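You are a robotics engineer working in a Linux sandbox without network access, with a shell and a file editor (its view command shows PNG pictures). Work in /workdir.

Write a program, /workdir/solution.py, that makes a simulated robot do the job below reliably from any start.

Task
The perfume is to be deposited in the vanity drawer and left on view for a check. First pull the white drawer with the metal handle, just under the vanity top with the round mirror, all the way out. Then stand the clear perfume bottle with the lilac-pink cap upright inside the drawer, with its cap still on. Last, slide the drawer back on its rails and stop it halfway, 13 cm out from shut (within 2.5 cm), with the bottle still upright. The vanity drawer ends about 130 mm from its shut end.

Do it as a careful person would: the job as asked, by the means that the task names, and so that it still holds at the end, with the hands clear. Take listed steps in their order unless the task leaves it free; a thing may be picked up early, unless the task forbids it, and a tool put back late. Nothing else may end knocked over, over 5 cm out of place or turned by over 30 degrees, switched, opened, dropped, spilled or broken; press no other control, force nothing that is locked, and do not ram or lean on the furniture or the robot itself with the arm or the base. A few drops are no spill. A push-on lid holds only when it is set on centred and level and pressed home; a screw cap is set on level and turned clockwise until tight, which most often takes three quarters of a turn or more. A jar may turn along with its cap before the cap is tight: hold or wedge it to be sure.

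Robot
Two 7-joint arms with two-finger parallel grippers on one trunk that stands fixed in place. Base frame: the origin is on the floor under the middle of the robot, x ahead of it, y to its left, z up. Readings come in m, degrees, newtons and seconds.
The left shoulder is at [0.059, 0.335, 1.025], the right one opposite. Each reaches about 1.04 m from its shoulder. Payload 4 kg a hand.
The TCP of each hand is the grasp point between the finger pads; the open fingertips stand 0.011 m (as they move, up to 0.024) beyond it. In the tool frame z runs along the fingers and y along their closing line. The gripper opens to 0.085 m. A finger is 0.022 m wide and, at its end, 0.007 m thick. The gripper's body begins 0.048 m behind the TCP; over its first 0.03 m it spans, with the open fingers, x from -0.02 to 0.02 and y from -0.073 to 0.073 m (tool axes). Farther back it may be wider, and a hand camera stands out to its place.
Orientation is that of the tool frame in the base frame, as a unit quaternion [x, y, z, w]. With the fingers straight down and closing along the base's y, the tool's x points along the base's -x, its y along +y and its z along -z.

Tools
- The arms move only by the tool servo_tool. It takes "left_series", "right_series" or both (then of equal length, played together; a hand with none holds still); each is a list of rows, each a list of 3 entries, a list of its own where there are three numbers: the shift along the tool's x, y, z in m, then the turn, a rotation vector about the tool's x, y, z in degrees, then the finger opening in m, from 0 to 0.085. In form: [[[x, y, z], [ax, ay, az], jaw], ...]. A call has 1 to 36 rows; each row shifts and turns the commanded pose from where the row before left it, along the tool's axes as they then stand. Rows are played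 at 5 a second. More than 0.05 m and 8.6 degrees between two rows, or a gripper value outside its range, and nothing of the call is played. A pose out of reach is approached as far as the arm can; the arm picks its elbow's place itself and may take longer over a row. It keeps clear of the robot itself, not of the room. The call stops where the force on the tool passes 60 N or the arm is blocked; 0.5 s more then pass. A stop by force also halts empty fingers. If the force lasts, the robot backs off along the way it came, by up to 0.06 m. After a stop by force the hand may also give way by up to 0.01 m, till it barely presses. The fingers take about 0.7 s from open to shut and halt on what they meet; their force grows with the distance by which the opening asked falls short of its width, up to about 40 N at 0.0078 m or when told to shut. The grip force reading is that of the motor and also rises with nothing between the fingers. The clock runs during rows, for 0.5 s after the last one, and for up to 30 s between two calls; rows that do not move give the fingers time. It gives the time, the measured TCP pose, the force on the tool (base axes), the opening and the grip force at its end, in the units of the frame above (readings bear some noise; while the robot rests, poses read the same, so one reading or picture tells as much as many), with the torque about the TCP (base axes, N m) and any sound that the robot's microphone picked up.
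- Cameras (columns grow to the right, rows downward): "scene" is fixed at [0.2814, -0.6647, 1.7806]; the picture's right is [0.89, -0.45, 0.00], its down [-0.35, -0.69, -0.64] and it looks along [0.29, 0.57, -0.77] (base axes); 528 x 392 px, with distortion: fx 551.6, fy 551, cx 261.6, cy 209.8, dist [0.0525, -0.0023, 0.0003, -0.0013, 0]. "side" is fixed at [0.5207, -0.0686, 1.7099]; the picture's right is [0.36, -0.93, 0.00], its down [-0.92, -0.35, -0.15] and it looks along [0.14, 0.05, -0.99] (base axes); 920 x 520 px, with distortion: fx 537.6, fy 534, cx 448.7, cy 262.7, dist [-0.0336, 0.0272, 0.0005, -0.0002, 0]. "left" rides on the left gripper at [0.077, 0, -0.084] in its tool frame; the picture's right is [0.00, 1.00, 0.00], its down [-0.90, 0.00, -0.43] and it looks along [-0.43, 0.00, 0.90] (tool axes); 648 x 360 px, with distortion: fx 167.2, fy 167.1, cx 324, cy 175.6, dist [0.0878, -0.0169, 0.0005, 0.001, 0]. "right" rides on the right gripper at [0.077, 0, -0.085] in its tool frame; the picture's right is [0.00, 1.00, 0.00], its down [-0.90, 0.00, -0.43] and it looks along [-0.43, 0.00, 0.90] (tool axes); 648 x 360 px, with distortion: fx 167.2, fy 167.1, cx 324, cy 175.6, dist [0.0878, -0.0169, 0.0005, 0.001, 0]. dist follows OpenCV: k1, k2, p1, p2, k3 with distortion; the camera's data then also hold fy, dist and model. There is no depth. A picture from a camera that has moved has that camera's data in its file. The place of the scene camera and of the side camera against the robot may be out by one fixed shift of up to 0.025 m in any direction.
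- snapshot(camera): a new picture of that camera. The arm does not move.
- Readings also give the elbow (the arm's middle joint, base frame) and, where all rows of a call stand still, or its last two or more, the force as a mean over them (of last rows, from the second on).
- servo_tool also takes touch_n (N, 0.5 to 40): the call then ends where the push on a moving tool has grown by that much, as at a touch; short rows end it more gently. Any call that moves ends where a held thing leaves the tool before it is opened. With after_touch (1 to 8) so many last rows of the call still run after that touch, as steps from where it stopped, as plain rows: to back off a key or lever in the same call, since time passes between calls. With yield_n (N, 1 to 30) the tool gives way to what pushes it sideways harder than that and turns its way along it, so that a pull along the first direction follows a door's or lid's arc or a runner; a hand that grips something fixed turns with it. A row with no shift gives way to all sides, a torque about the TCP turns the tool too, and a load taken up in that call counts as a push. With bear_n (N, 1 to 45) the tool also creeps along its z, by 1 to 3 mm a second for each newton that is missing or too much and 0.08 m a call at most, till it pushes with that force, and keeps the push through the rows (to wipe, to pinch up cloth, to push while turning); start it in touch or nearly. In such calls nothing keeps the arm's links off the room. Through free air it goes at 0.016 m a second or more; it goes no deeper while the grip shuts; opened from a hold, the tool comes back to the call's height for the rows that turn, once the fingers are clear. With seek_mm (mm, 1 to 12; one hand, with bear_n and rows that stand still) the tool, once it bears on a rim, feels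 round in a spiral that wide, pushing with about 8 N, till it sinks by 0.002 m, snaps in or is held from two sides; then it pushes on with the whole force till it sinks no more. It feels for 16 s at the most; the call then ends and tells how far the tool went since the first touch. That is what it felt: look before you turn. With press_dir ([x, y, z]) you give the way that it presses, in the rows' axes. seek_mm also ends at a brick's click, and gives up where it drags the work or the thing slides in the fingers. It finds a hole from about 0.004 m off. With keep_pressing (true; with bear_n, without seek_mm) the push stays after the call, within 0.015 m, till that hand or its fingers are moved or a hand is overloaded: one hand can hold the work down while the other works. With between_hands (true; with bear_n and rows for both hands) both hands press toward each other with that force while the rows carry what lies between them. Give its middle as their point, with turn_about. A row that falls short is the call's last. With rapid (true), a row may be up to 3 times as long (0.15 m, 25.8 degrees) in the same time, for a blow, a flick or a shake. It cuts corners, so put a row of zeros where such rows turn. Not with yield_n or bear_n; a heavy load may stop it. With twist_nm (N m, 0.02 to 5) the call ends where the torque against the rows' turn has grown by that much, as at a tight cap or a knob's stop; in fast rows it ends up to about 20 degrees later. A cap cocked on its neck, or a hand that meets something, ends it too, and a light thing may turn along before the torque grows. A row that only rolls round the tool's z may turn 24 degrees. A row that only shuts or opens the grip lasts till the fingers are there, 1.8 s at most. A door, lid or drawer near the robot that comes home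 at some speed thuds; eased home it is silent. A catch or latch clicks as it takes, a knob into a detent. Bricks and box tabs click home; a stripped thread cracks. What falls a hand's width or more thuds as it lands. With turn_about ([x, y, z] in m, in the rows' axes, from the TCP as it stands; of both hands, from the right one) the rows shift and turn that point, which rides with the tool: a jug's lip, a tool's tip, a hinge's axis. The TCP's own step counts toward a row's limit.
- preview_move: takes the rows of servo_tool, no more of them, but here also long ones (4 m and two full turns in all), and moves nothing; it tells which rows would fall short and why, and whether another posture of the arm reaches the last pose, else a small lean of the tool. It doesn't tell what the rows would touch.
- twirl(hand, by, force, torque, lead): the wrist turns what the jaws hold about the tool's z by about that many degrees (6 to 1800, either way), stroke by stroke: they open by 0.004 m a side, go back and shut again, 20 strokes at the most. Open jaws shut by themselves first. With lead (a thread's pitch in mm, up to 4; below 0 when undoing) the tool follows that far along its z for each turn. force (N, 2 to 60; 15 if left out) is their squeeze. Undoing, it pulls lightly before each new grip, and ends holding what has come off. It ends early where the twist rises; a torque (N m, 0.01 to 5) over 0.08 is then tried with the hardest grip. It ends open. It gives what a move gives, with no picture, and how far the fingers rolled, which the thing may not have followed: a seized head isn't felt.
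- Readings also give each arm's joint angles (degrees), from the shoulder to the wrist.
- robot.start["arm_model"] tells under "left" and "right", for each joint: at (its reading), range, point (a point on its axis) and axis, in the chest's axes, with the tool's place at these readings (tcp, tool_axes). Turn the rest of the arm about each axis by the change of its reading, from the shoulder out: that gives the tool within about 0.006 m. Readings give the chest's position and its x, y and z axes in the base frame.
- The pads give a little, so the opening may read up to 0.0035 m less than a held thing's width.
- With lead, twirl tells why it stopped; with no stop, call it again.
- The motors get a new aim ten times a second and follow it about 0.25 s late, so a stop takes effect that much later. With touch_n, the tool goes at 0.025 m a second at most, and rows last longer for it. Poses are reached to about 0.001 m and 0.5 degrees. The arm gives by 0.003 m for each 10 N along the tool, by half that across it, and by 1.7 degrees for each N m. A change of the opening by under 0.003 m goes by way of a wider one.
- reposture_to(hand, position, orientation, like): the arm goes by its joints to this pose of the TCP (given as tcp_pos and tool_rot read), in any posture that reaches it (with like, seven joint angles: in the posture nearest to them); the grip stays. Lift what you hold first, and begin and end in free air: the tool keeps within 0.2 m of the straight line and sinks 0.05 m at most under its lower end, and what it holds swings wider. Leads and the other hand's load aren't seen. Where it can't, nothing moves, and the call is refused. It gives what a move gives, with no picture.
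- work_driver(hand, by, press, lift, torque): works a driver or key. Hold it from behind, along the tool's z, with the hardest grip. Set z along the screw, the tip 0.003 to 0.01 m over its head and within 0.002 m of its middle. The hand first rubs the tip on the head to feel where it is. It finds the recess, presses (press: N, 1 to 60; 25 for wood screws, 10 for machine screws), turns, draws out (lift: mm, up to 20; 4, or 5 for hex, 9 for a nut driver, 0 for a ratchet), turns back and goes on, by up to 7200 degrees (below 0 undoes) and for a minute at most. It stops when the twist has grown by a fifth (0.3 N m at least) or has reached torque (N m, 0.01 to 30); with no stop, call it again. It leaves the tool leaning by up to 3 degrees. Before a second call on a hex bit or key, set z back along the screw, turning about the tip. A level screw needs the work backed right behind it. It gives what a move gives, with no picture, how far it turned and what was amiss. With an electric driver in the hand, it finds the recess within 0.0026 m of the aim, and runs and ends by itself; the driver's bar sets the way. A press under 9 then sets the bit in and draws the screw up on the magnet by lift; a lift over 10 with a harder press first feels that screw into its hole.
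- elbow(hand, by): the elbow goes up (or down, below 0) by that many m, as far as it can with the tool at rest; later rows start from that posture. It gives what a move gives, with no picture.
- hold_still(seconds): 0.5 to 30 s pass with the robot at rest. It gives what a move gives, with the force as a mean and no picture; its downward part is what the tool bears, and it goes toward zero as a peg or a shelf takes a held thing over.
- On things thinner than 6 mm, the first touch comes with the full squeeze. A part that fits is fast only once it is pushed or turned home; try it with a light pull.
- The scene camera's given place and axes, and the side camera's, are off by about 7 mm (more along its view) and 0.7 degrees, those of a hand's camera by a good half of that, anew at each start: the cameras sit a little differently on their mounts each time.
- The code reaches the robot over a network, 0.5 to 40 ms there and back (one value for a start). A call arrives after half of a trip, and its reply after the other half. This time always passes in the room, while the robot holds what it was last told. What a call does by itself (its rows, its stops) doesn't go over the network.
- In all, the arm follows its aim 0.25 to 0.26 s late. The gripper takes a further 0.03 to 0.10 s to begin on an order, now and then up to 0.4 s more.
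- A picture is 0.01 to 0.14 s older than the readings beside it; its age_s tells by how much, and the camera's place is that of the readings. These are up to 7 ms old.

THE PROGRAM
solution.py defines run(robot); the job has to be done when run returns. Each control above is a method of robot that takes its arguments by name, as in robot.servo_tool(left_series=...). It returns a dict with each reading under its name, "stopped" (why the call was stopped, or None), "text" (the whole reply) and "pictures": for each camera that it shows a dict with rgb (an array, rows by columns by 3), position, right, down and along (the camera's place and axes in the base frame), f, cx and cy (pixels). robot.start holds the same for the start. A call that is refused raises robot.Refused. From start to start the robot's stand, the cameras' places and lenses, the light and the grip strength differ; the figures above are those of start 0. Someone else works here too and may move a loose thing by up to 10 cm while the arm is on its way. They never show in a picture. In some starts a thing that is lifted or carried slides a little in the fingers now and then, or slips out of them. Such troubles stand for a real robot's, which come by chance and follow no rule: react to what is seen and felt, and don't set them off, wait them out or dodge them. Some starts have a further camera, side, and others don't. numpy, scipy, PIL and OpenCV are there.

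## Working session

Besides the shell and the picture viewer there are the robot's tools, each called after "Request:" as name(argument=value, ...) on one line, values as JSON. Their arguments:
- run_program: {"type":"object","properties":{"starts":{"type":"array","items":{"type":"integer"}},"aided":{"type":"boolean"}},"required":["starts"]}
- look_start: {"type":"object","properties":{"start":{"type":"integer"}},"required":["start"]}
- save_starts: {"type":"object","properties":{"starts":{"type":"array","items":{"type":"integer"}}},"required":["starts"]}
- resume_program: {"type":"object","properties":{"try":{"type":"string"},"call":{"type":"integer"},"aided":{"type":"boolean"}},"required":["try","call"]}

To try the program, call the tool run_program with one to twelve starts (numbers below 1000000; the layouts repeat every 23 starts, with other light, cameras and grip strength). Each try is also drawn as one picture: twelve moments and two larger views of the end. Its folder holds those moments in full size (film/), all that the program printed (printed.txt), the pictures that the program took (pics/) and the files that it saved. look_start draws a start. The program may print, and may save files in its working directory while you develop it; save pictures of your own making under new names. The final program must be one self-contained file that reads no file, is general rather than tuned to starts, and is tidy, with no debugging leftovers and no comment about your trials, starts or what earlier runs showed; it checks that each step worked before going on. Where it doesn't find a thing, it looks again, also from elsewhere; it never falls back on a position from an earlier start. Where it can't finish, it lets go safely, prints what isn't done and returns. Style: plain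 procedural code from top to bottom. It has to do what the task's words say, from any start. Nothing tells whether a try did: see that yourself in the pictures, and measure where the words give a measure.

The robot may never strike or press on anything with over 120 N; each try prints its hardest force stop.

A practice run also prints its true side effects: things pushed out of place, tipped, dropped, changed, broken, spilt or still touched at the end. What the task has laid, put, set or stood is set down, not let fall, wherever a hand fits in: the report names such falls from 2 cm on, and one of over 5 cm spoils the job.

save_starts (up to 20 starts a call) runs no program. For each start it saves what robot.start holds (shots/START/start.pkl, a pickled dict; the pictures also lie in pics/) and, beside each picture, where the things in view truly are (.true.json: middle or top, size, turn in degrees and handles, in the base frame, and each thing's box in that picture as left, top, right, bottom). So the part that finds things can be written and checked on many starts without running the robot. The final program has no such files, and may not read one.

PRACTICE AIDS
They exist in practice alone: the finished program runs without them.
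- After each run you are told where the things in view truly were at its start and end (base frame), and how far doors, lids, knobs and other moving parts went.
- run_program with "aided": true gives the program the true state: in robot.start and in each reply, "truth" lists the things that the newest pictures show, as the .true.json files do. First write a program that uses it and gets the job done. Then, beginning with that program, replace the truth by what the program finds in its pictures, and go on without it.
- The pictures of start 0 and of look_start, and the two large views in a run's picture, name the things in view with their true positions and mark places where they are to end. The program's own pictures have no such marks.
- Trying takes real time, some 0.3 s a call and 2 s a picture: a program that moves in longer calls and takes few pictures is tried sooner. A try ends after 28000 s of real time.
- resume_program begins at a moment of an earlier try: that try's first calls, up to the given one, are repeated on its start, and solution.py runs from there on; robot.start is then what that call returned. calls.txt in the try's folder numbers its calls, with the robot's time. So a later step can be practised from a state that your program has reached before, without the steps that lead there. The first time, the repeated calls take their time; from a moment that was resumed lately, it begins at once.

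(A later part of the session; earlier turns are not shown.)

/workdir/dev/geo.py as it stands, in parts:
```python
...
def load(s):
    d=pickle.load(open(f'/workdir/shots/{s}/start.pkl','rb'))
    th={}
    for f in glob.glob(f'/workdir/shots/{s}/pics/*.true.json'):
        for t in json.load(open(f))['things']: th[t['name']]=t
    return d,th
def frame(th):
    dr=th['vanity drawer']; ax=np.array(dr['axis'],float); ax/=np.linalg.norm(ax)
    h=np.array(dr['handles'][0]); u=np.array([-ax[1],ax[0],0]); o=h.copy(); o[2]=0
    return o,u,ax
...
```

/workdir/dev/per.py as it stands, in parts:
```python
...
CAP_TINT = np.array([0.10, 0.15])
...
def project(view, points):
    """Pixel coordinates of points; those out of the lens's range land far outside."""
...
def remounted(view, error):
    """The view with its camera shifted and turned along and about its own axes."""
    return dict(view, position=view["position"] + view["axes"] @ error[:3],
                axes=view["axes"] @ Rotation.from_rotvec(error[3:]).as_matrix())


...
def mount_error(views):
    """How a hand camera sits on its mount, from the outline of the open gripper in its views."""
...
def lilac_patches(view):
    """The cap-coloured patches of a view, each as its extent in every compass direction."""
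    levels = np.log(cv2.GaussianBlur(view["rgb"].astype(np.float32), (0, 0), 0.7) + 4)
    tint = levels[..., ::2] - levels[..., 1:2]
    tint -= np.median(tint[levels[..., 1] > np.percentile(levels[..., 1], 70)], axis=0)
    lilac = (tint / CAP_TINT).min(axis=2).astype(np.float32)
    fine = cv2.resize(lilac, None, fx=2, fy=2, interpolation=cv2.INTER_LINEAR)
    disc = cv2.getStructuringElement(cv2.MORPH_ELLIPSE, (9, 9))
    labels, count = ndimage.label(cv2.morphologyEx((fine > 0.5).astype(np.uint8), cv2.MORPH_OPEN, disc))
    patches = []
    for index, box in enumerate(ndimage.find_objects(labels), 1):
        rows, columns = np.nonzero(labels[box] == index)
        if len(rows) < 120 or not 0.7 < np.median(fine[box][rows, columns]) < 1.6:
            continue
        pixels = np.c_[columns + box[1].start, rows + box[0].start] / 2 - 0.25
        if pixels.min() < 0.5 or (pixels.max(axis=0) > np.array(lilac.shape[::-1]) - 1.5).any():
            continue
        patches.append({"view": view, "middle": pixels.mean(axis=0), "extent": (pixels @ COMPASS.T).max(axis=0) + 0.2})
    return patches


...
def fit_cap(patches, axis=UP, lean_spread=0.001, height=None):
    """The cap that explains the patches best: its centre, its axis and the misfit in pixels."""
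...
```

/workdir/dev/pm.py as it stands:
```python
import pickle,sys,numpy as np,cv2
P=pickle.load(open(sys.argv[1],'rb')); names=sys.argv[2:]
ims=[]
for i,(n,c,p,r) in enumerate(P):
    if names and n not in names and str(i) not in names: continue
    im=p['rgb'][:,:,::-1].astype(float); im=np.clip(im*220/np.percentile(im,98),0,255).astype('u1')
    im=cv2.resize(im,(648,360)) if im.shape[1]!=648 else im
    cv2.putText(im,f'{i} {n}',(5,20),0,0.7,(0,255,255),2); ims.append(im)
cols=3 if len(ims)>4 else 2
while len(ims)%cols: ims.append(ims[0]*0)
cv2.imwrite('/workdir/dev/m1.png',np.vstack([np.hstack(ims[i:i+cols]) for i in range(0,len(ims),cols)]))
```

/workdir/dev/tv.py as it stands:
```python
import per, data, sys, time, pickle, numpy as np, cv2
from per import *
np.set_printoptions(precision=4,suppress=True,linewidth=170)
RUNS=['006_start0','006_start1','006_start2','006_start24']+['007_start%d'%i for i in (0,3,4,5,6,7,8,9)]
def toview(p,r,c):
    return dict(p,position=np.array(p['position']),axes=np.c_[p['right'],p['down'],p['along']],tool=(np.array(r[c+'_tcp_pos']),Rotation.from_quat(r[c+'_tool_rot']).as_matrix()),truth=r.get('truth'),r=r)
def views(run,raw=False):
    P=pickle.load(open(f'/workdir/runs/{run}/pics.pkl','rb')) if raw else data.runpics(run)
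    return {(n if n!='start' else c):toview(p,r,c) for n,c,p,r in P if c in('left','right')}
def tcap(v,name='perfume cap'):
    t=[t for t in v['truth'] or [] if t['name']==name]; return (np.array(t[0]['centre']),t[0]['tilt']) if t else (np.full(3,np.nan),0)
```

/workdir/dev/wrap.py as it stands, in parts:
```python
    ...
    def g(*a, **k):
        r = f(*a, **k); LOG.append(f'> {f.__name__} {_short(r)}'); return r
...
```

```bash
cd /workdir && grep -E "snap|match_cap" runs/010_start12/log.txt | tail -24 | cut -c1-110 | sed 's/snap left//'; echo; grep -E "match_cap" runs/010_start22/log.txt | cut -c1-100; cd dev; python pm.py ../runs/010_start12/pics.pkl 48 50 52 54 56 58
```

```text
41  held_bottle/set_down ['bottle [0.648, -0.104, 0.701] y-89.0 t0', 'cap [0.648, -0.104, 0.738] y-89
43  held_bottle/set_down ['bottle [0.648, -0.105, 0.614] y-89.0 t0', 'cap [0.648, -0.105, 0.652] y-89
48  find_bottle/stand_bottle_in_drawer ['bottle [0.648, -0.105, 0.614] y-89.0 t0', 'cap [0.648, -0.10
50  find_bottle/stand_bottle_in_drawer ['bottle [0.648, -0.105, 0.614] y-89.0 t0', 'cap [0.648, -0.10
> match_cap None
52  find_bottle/stand_bottle_in_drawer ['bottle [0.648, -0.105, 0.614] y-89.0 t0', 'cap [0.648, -0.10
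> match_cap None
54  find_bottle/stand_bottle_in_drawer ['bottle [0.648, -0.105, 0.614] y-89.0 t0', 'cap [0.648, -0.10
> match_cap None
56  find_bottle/stand_bottle_in_drawer ['bottle [0.648, -0.105, 0.614] y-89.0 t0', 'cap [0.648, -0.10
> match_cap None
58  find_bottle/stand_bottle_in_drawer ['bottle [0.648, -0.105, 0.614] y-89.0 t0', 'cap [0.648, -0.10
> match_cap None
60  find_bottle/stand_bottle_in_drawer ['bottle [0.648, -0.105, 0.614] y-89.0 t0', 'cap [0.648, -0.10
> match_cap [[0.6484, -0.1068, 0.6506], [-0.012, -0.0375, 0.9992]]
65  find_bottle ['bottle [0.739, -0.013, 0.614] y-89.0 t0', 'cap [0.739, -0.013, 0.651] y-89.0 t0']
67  find_bottle ['bottle [0.739, -0.013, 0.614] y-89.0 t0', 'cap [0.739, -0.013, 0.651] y-89.0 t0']
> match_cap None
69  find_bottle ['bottle [0.739, -0.013, 0.614] y-89.0 t0', 'cap [0.739, -0.013, 0.651] y-89.0 t0']
> match_cap None
71  find_bottle ['bottle [0.739, -0.013, 0.614] y-89.0 t0', 'cap [0.739, -0.013, 0.651] y-89.0 t0']
> match_cap None
73  find_bottle ['bottle [0.739, -0.013, 0.614] y-89.0 t0', 'cap [0.739, -0.013, 0.651] y-89.0 t0']
> match_cap [[0.7409, -0.0137, 0.646], [-0.0634, -0.0249, 0.9977]]

> match_cap [[0.8251, 0.2008, 0.8251], [-0.0, -0.0, 1.0]]
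> match_cap [[0.8244, 0.2008, 0.8253], [-0.0001, -0.0, 1.0]]
> match_cap [[0.8252, 0.2013, 0.8232], [-0.0259, 0.0302, 0.9992]]
> match_cap None
> match_cap None
> match_cap None
> match_cap None
> match_cap [[0.6121, 0.0008, 0.6514], [0.0462, 0.0576, 0.9973]]
> match_cap [[0.7047, 0.0927, 0.6447], [-0.0218, 0.0222, 0.9995]]
```

View /workdir/dev/m1.png

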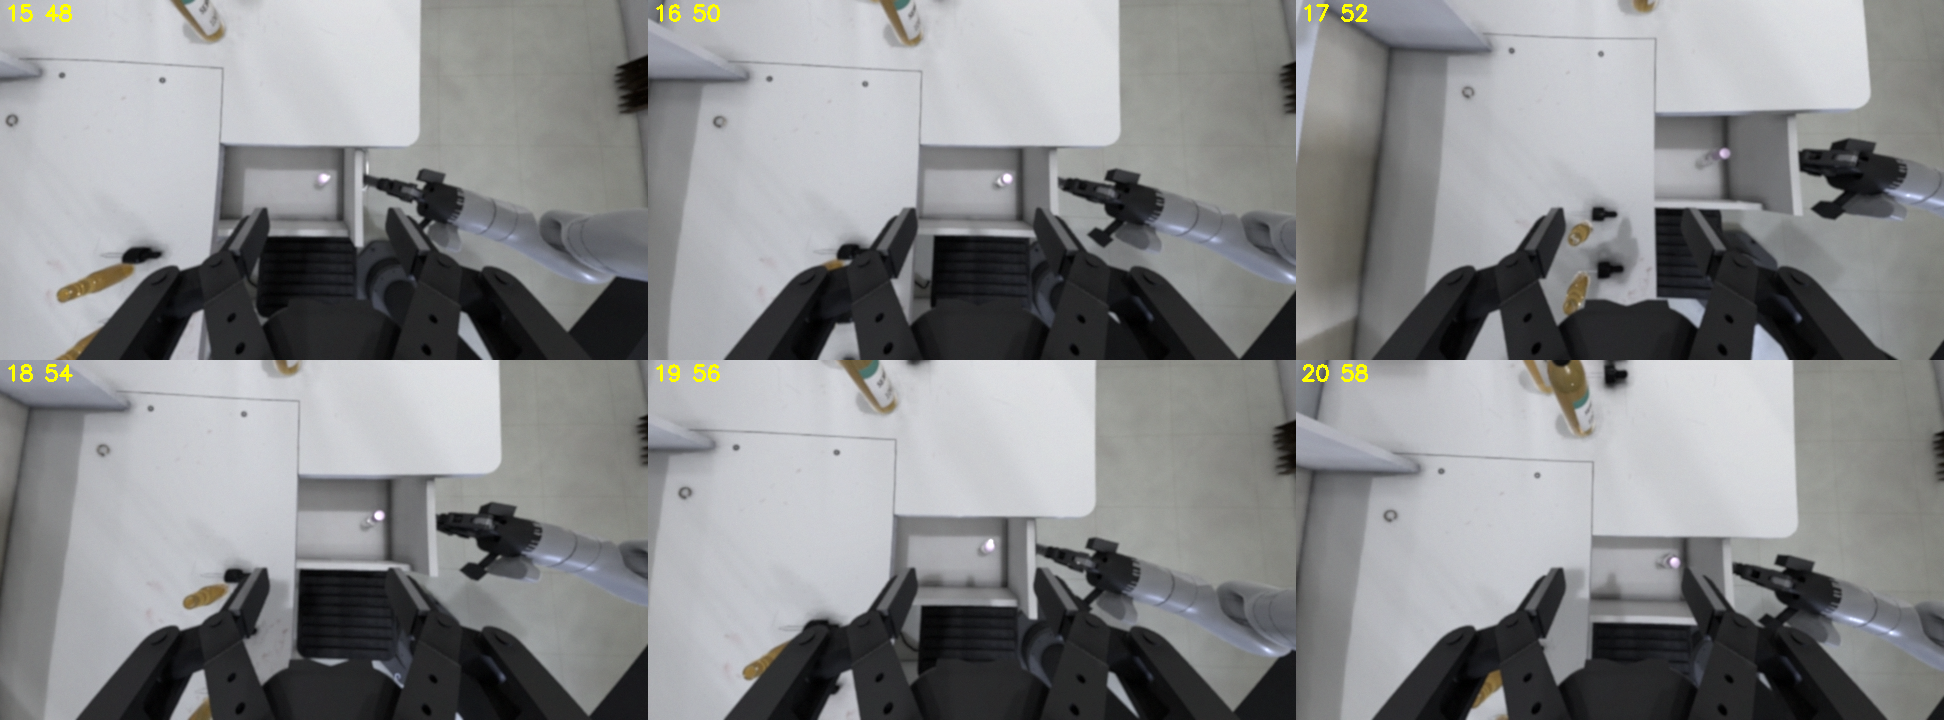

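```bash
cd /workdir/dev && cat >> tv.py <<'E'
def rec(run):
    import re
    P=pickle.load(open(f'/workdir/runs/{run}/pics.pkl','rb')); V={int(n):dict(toview(p,r,c),cam=c) for n,c,p,r in P}
    E={h:mount_error([v for n,v in V.items() if v['cam']==h and v['r'][h+'_opening']>0.084][:3]) for h in ('left','right') if any(v['cam']==h for v in V.values())}
    return {n:remounted(v,E[v['cam']]) for n,v in V.items()}
E
cat > c9.py <<'E'
from tv import *
cols=[]
for run,N in (('010_start12',(48,50,52,54,65,67,69)),('010_start22',(48,50,52,54))):
  V=rec(run)
  for n in N:
    v=V[n]; x,y=project(v,tcap(v)[0]).astype(int)
    levels = np.log(cv2.GaussianBlur(v["rgb"].astype(np.float32), (0, 0), 0.7) + 4); tint = levels[..., ::2] - levels[..., 1:2]
    tint -= np.median(tint[levels[..., 1] > np.percentile(levels[..., 1], 70)], axis=0); l=(tint/CAP_TINT).min(2)[y-14:y+14,x-14:x+14]
    im=v['rgb'][y-14:y+14,x-14:x+14,::-1]; m=np.clip(l*160+40,0,255).astype('u1'); m3=np.dstack([m]*3); m3[...,2][l>0.5]=255; m3[im.max(2)>=250]=(255,0,0)
    cols.append(cv2.resize(np.vstack([im,m3]),None,fx=6,fy=6,interpolation=cv2.INTER_NEAREST))
cv2.imwrite('m1.png',np.hstack(cols))
E
python c9.py
```

```text
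(no output)
```

View /workdir/dev/m1.png

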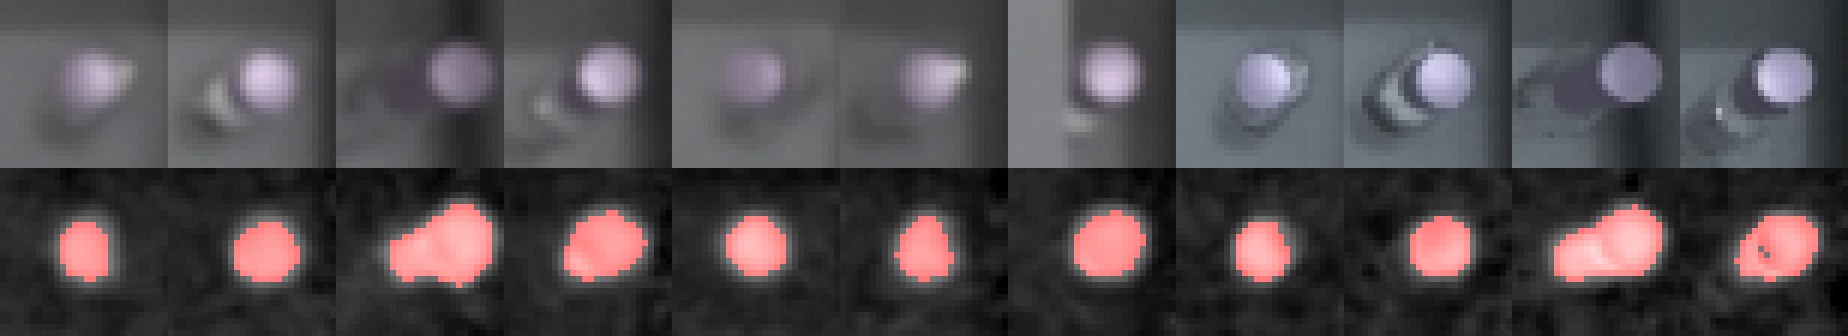

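```bash
cd /workdir/dev && cat > c10.py <<'E'
from tv import *
import glob,os,collections
own,other=[],[]
for d in sorted(glob.glob('/workdir/runs/010_*')):
  run=os.path.basename(d); V=rec(run)
  for n,v in V.items():
    if v['cam']!='left': continue
    c=tcap(v)[0]
    if np.isnan(c[0]): continue
    levels = np.log(cv2.GaussianBlur(v["rgb"].astype(np.float32), (0, 0), 0.7) + 4); tint = levels[..., ::2] - levels[..., 1:2]
    tint -= np.median(tint[levels[..., 1] > np.percentile(levels[..., 1], 70)], axis=0); l=(tint/CAP_TINT).min(2).astype('f4')
    fine=cv2.resize(l,None,fx=2,fy=2); lab,k=ndimage.label(cv2.morphologyEx((fine>0.5).astype('u1'),cv2.MORPH_OPEN,cv2.getStructuringElement(cv2.MORPH_ELLIPSE,(9,9))))
    x=project(v,c+[0,0,0.01])*2; hit=False
    for i in range(1,k+1):
        m=lab==i; yy,xx=np.nonzero(m); e=(run[9:],n,len(yy),round(float(np.median(fine[m])),2))
        if np.hypot(xx-x[0],yy-x[1]).min()<5: own.append(e); hit=True
        else: other.append(e)
    if not hit: print('miss',run,n,x/2)
print(len(own),'lowest',sorted(own,key=lambda e:e[3])[:8],'smallest',sorted(own,key=lambda e:e[2])[:4],'max',max(e[3] for e in own))
print(len(other),sorted(other,key=lambda e:-e[2])[:12])
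E
python c10.py
```

```text
220 lowest [('12', 67, 280, 0.67), ('12', 48, 257, 0.68), ('12', 50, 333, 0.68), ('12', 54, 435, 0.68), ('12', 56, 271, 0.68), ('12', 69, 388, 0.69), ('22', 50, 317, 0.69), ('22', 54, 400, 0.69)] smallest [('22', 65, 252, 0.74), ('12', 48, 257, 0.68), ('22', 48, 261, 0.75), ('22', 56, 266, 0.73)] max 1.02
63 [('11', 9, 250, 0.96), ('16', 9, 227, 0.87), ('17', 9, 220, 1.06), ('12', 9, 197, 1.05), ('14', 25, 188, 0.98), ('21', 9, 109, 1.09), ('13', 38, 101, 0.85), ('16', 25, 99, 0.79), ('23', 37, 98, 0.95), ('21', 29, 96, 0.96), ('11', 37, 90, 1.07), ('14', 29, 86, 1.25)]
```

```bash
cd /workdir/dev && sed -i 's/if len(rows) < 120 or not 0.7 < np.median(fine\[box\]\[rows, columns\]) < 1.6:/if len(rows) < 120 or np.median(fine[box][rows, columns]) > 1.6:/' per.py && cat > c11.py <<'E'
from tv import *
import glob,os,re,collections
S=collections.defaultdict(list)
for d in sorted(glob.glob('/workdir/runs/010_*')):
  run=os.path.basename(d); V=rec(run); who={int(m[1]):m[2] for m in re.finditer(r'(\d+) snap \w+ (\w+)',open(d+'/log.txt').read())}
  def own(v):
    x=project(v,tcap(v)[0]); return min(lilac_patches(v),key=lambda p:np.linalg.norm(p['middle']-x))
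  L=[n for n in V if V[n]['cam']=='left' and not np.isnan(tcap(V[n])[0][0])]
  for k,n in enumerate(L):
    v=V[n]; c,t=tcap(v)
    if who[n]=='grip_bottle':
        for dz in (0,0.006,-0.006):
            f=fit_cap([own(v)],height=0.8245+dz); S['stand mm%+.3f'%dz].append(f[2]*np.linalg.norm(f[0]-v['position'])/v['f']*1e3); S['stand err%+.3f'%dz].append(np.linalg.norm((f[0]-c)[:2])*1e3)
    if who[n]=='held_bottle':
        f=fit_cap([own(v)],lean_spread=0.3); S['held px'].append(f[2]); S['held tilt'].append(np.degrees(np.arccos(f[1][2]))-t); S['held dz'].append((f[0]-c)[2]*1e3)
    if who[n]=='find_bottle' and who[L[k-1]]=='find_bottle' and L[k-1]==n-2:
        f=fit_cap([own(V[n-2]),own(v)],lean_spread=1.0); w='top' if c[2]>0.7 else 'dr'; S[w+' px'].append(f[2]); S[w+' tilt'].append(np.degrees(np.arccos(f[1][2]))); S[w+' dz'].append((f[0]-c)[2]*1e3)
  f=fit_cap([own(V[n]) for n in (5,7,9) if n in L]); S['survey px'].append(f[2]); S['survey dz'].append((f[0][2]-0.8245)*1e3)
  log=open(d+'/log.txt').read(); _,o,u,a=(None,*data.frame(data.load(int(run[9:]))[1]))
  fr=eval(re.search(r'refine_corner (.*)',log)[1]); S['yaw'].append(fr['degrees']+45); p=np.array(fr['corner'])-o; S['cu'].append(p@u*1e3); S['ca'].append(p@a*1e3)
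  p=np.array(eval(re.search(r'find_handle (.*)',log)[1]))-o; S['hu'].append(p@u*1e3); S['ha'].append(p@a*1e3); S['hz'].append(p[2]*1e3)
for k,x in S.items(): print(k,len(x),np.round(np.percentile(x,[0,10,50,90,100]),2))
E
python c11.py
```

```text
top px 14 [0.2  0.25 0.26 0.5  0.61]
top tilt 14 [0.12 0.59 0.72 2.08 2.75]
top dz 14 [-4.33 -2.8  -1.57  0.08  1.03]
stand mm+0.000 28 [0.19 0.22 0.29 0.39 0.43]
stand err+0.000 28 [0.06 0.35 0.82 1.23 1.97]
stand mm+0.006 28 [0.43 0.48 0.61 0.69 0.78]
stand err+0.006 28 [0.07 0.31 1.25 2.17 2.58]
stand mm-0.006 28 [0.23 0.34 0.59 0.82 0.86]
stand err-0.006 28 [0.55 0.73 1.33 2.06 2.56]
held px 69 [0.24 0.35 0.48 0.67 0.95]
held tilt 69 [-1.65  0.33  1.27  2.49  4.05]
held dz 69 [-1.16 -0.88  0.22  1.84  5.47]
dr px 36 [0.13 0.18 0.28 0.44 0.56]
dr tilt 36 [0.23 0.8  2.43 5.   7.66]
dr dz 36 [-7.68 -6.11 -0.8   3.9  13.08]
survey px 12 [0.28 0.28 0.34 0.79 0.91]
survey dz 12 [-1.57 -1.14 -0.13  0.72  0.76]
yaw 12 [0.02 0.21 0.48 0.96 1.02]
cu 12 [25.03 25.48 25.99 27.01 27.58]
ca 12 [-0.92 -0.82  0.32  0.91  1.7 ]
hu 12 [-5.09 -4.98 -0.92 -0.21  0.99]
ha 12 [-13.86 -12.76 -10.11  -8.61  -6.93]
hz 12 [652.   652.81 654.5  655.77 656.4 ]
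```

```bash
cd /workdir && grep -A30 "^left grip" runs/006_start0/log.txt | head -20 | sed -E 's/ q \[[^]]*\]//; s/ T \[[^]]*\]//; s/err \[[^]]*\]//' | cut -c1-150; python - <<'E'
import re,glob
for d in sorted(glob.glob('/workdir/runs/010_*')):
    L=open(d+'/log.txt').read().split('\n'); out=[]; p=None
    for l in L:
        m=re.match(r"\d+ t(\S+) l .* p\[(.*?)\].* g(\S+)",l)
        if m: p=eval(m[2]); t=m[1]; g=m[3]
        m=re.match(r"\d+ snap left held.*'bottle \[(.*?)\] y\S+ t(\d+)",l)
        if m: out.append('%.0f/%s'%((p[2]-eval(m[1])[2])*1e3,m[2])); gg=g
    print(d[-7:],gg,*out)
E
```

```text
start11 25.8 6/0 6/0 6/0 6/0 6/0
start12 43.1 7/0 7/0 7/0 6/0 7/0
start13 43.0 27/2 27/2 27/2 27/2 4/0 4/0 3/0 4/0 4/0
start14 42.9 4/0 4/0 5/1 5/1 5/1
start15 27.3 5/0 5/0 5/0 5/0 5/0
start16 33.2 3/0 4/0 4/1 4/2 4/2
start17 37.8 4/0 4/0 4/0 4/0 4/0
start19 32.2 3/0 3/0 5/1 4/2 6/2
start20 27.8 12/1 37/0 38/0 38/0 37/0 6/0 6/0 6/0 6/0 6/0
start21 23.7 5/0 5/0 5/0 5/0 5/0
start22 41.8 6/0 6/0 6/1 6/0 6/0
start23 37.7 4/0 4/0 4/0 5/0 4/0grep: runs/006_start0/log.txt: No such file or directory
```

```bash
cd /workdir && python - <<'E'
import pickle,numpy as np
for n,c,p,r in pickle.load(open('runs/006_start0/pics.pkl','rb')):
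    t=[t for t in r.get('truth') or [] if t['name']=='perfume bottle']
    if n in('g','lift','over','low','down','mid','up','low0') and t: print(n,r['t'],r['left_tcp_pos'],r['left_opening'],t[0]['centre'],t[0]['tilt'])
E
```

```text
g 51.3 [0.8588, 0.0963, 0.7995] 0.027 [0.859, 0.096, 0.788] 0
lift 53.4 [0.8598, 0.0963, 0.8309] 0.027 [0.86, 0.096, 0.819] 0
over 57.8 [0.6319, -0.0863, 0.8301] 0.0243 [0.632, -0.086, 0.784] 0
low 60.5 [0.633, -0.0869, 0.7861] 0.0204 [0.633, -0.086, 0.738] 0
```

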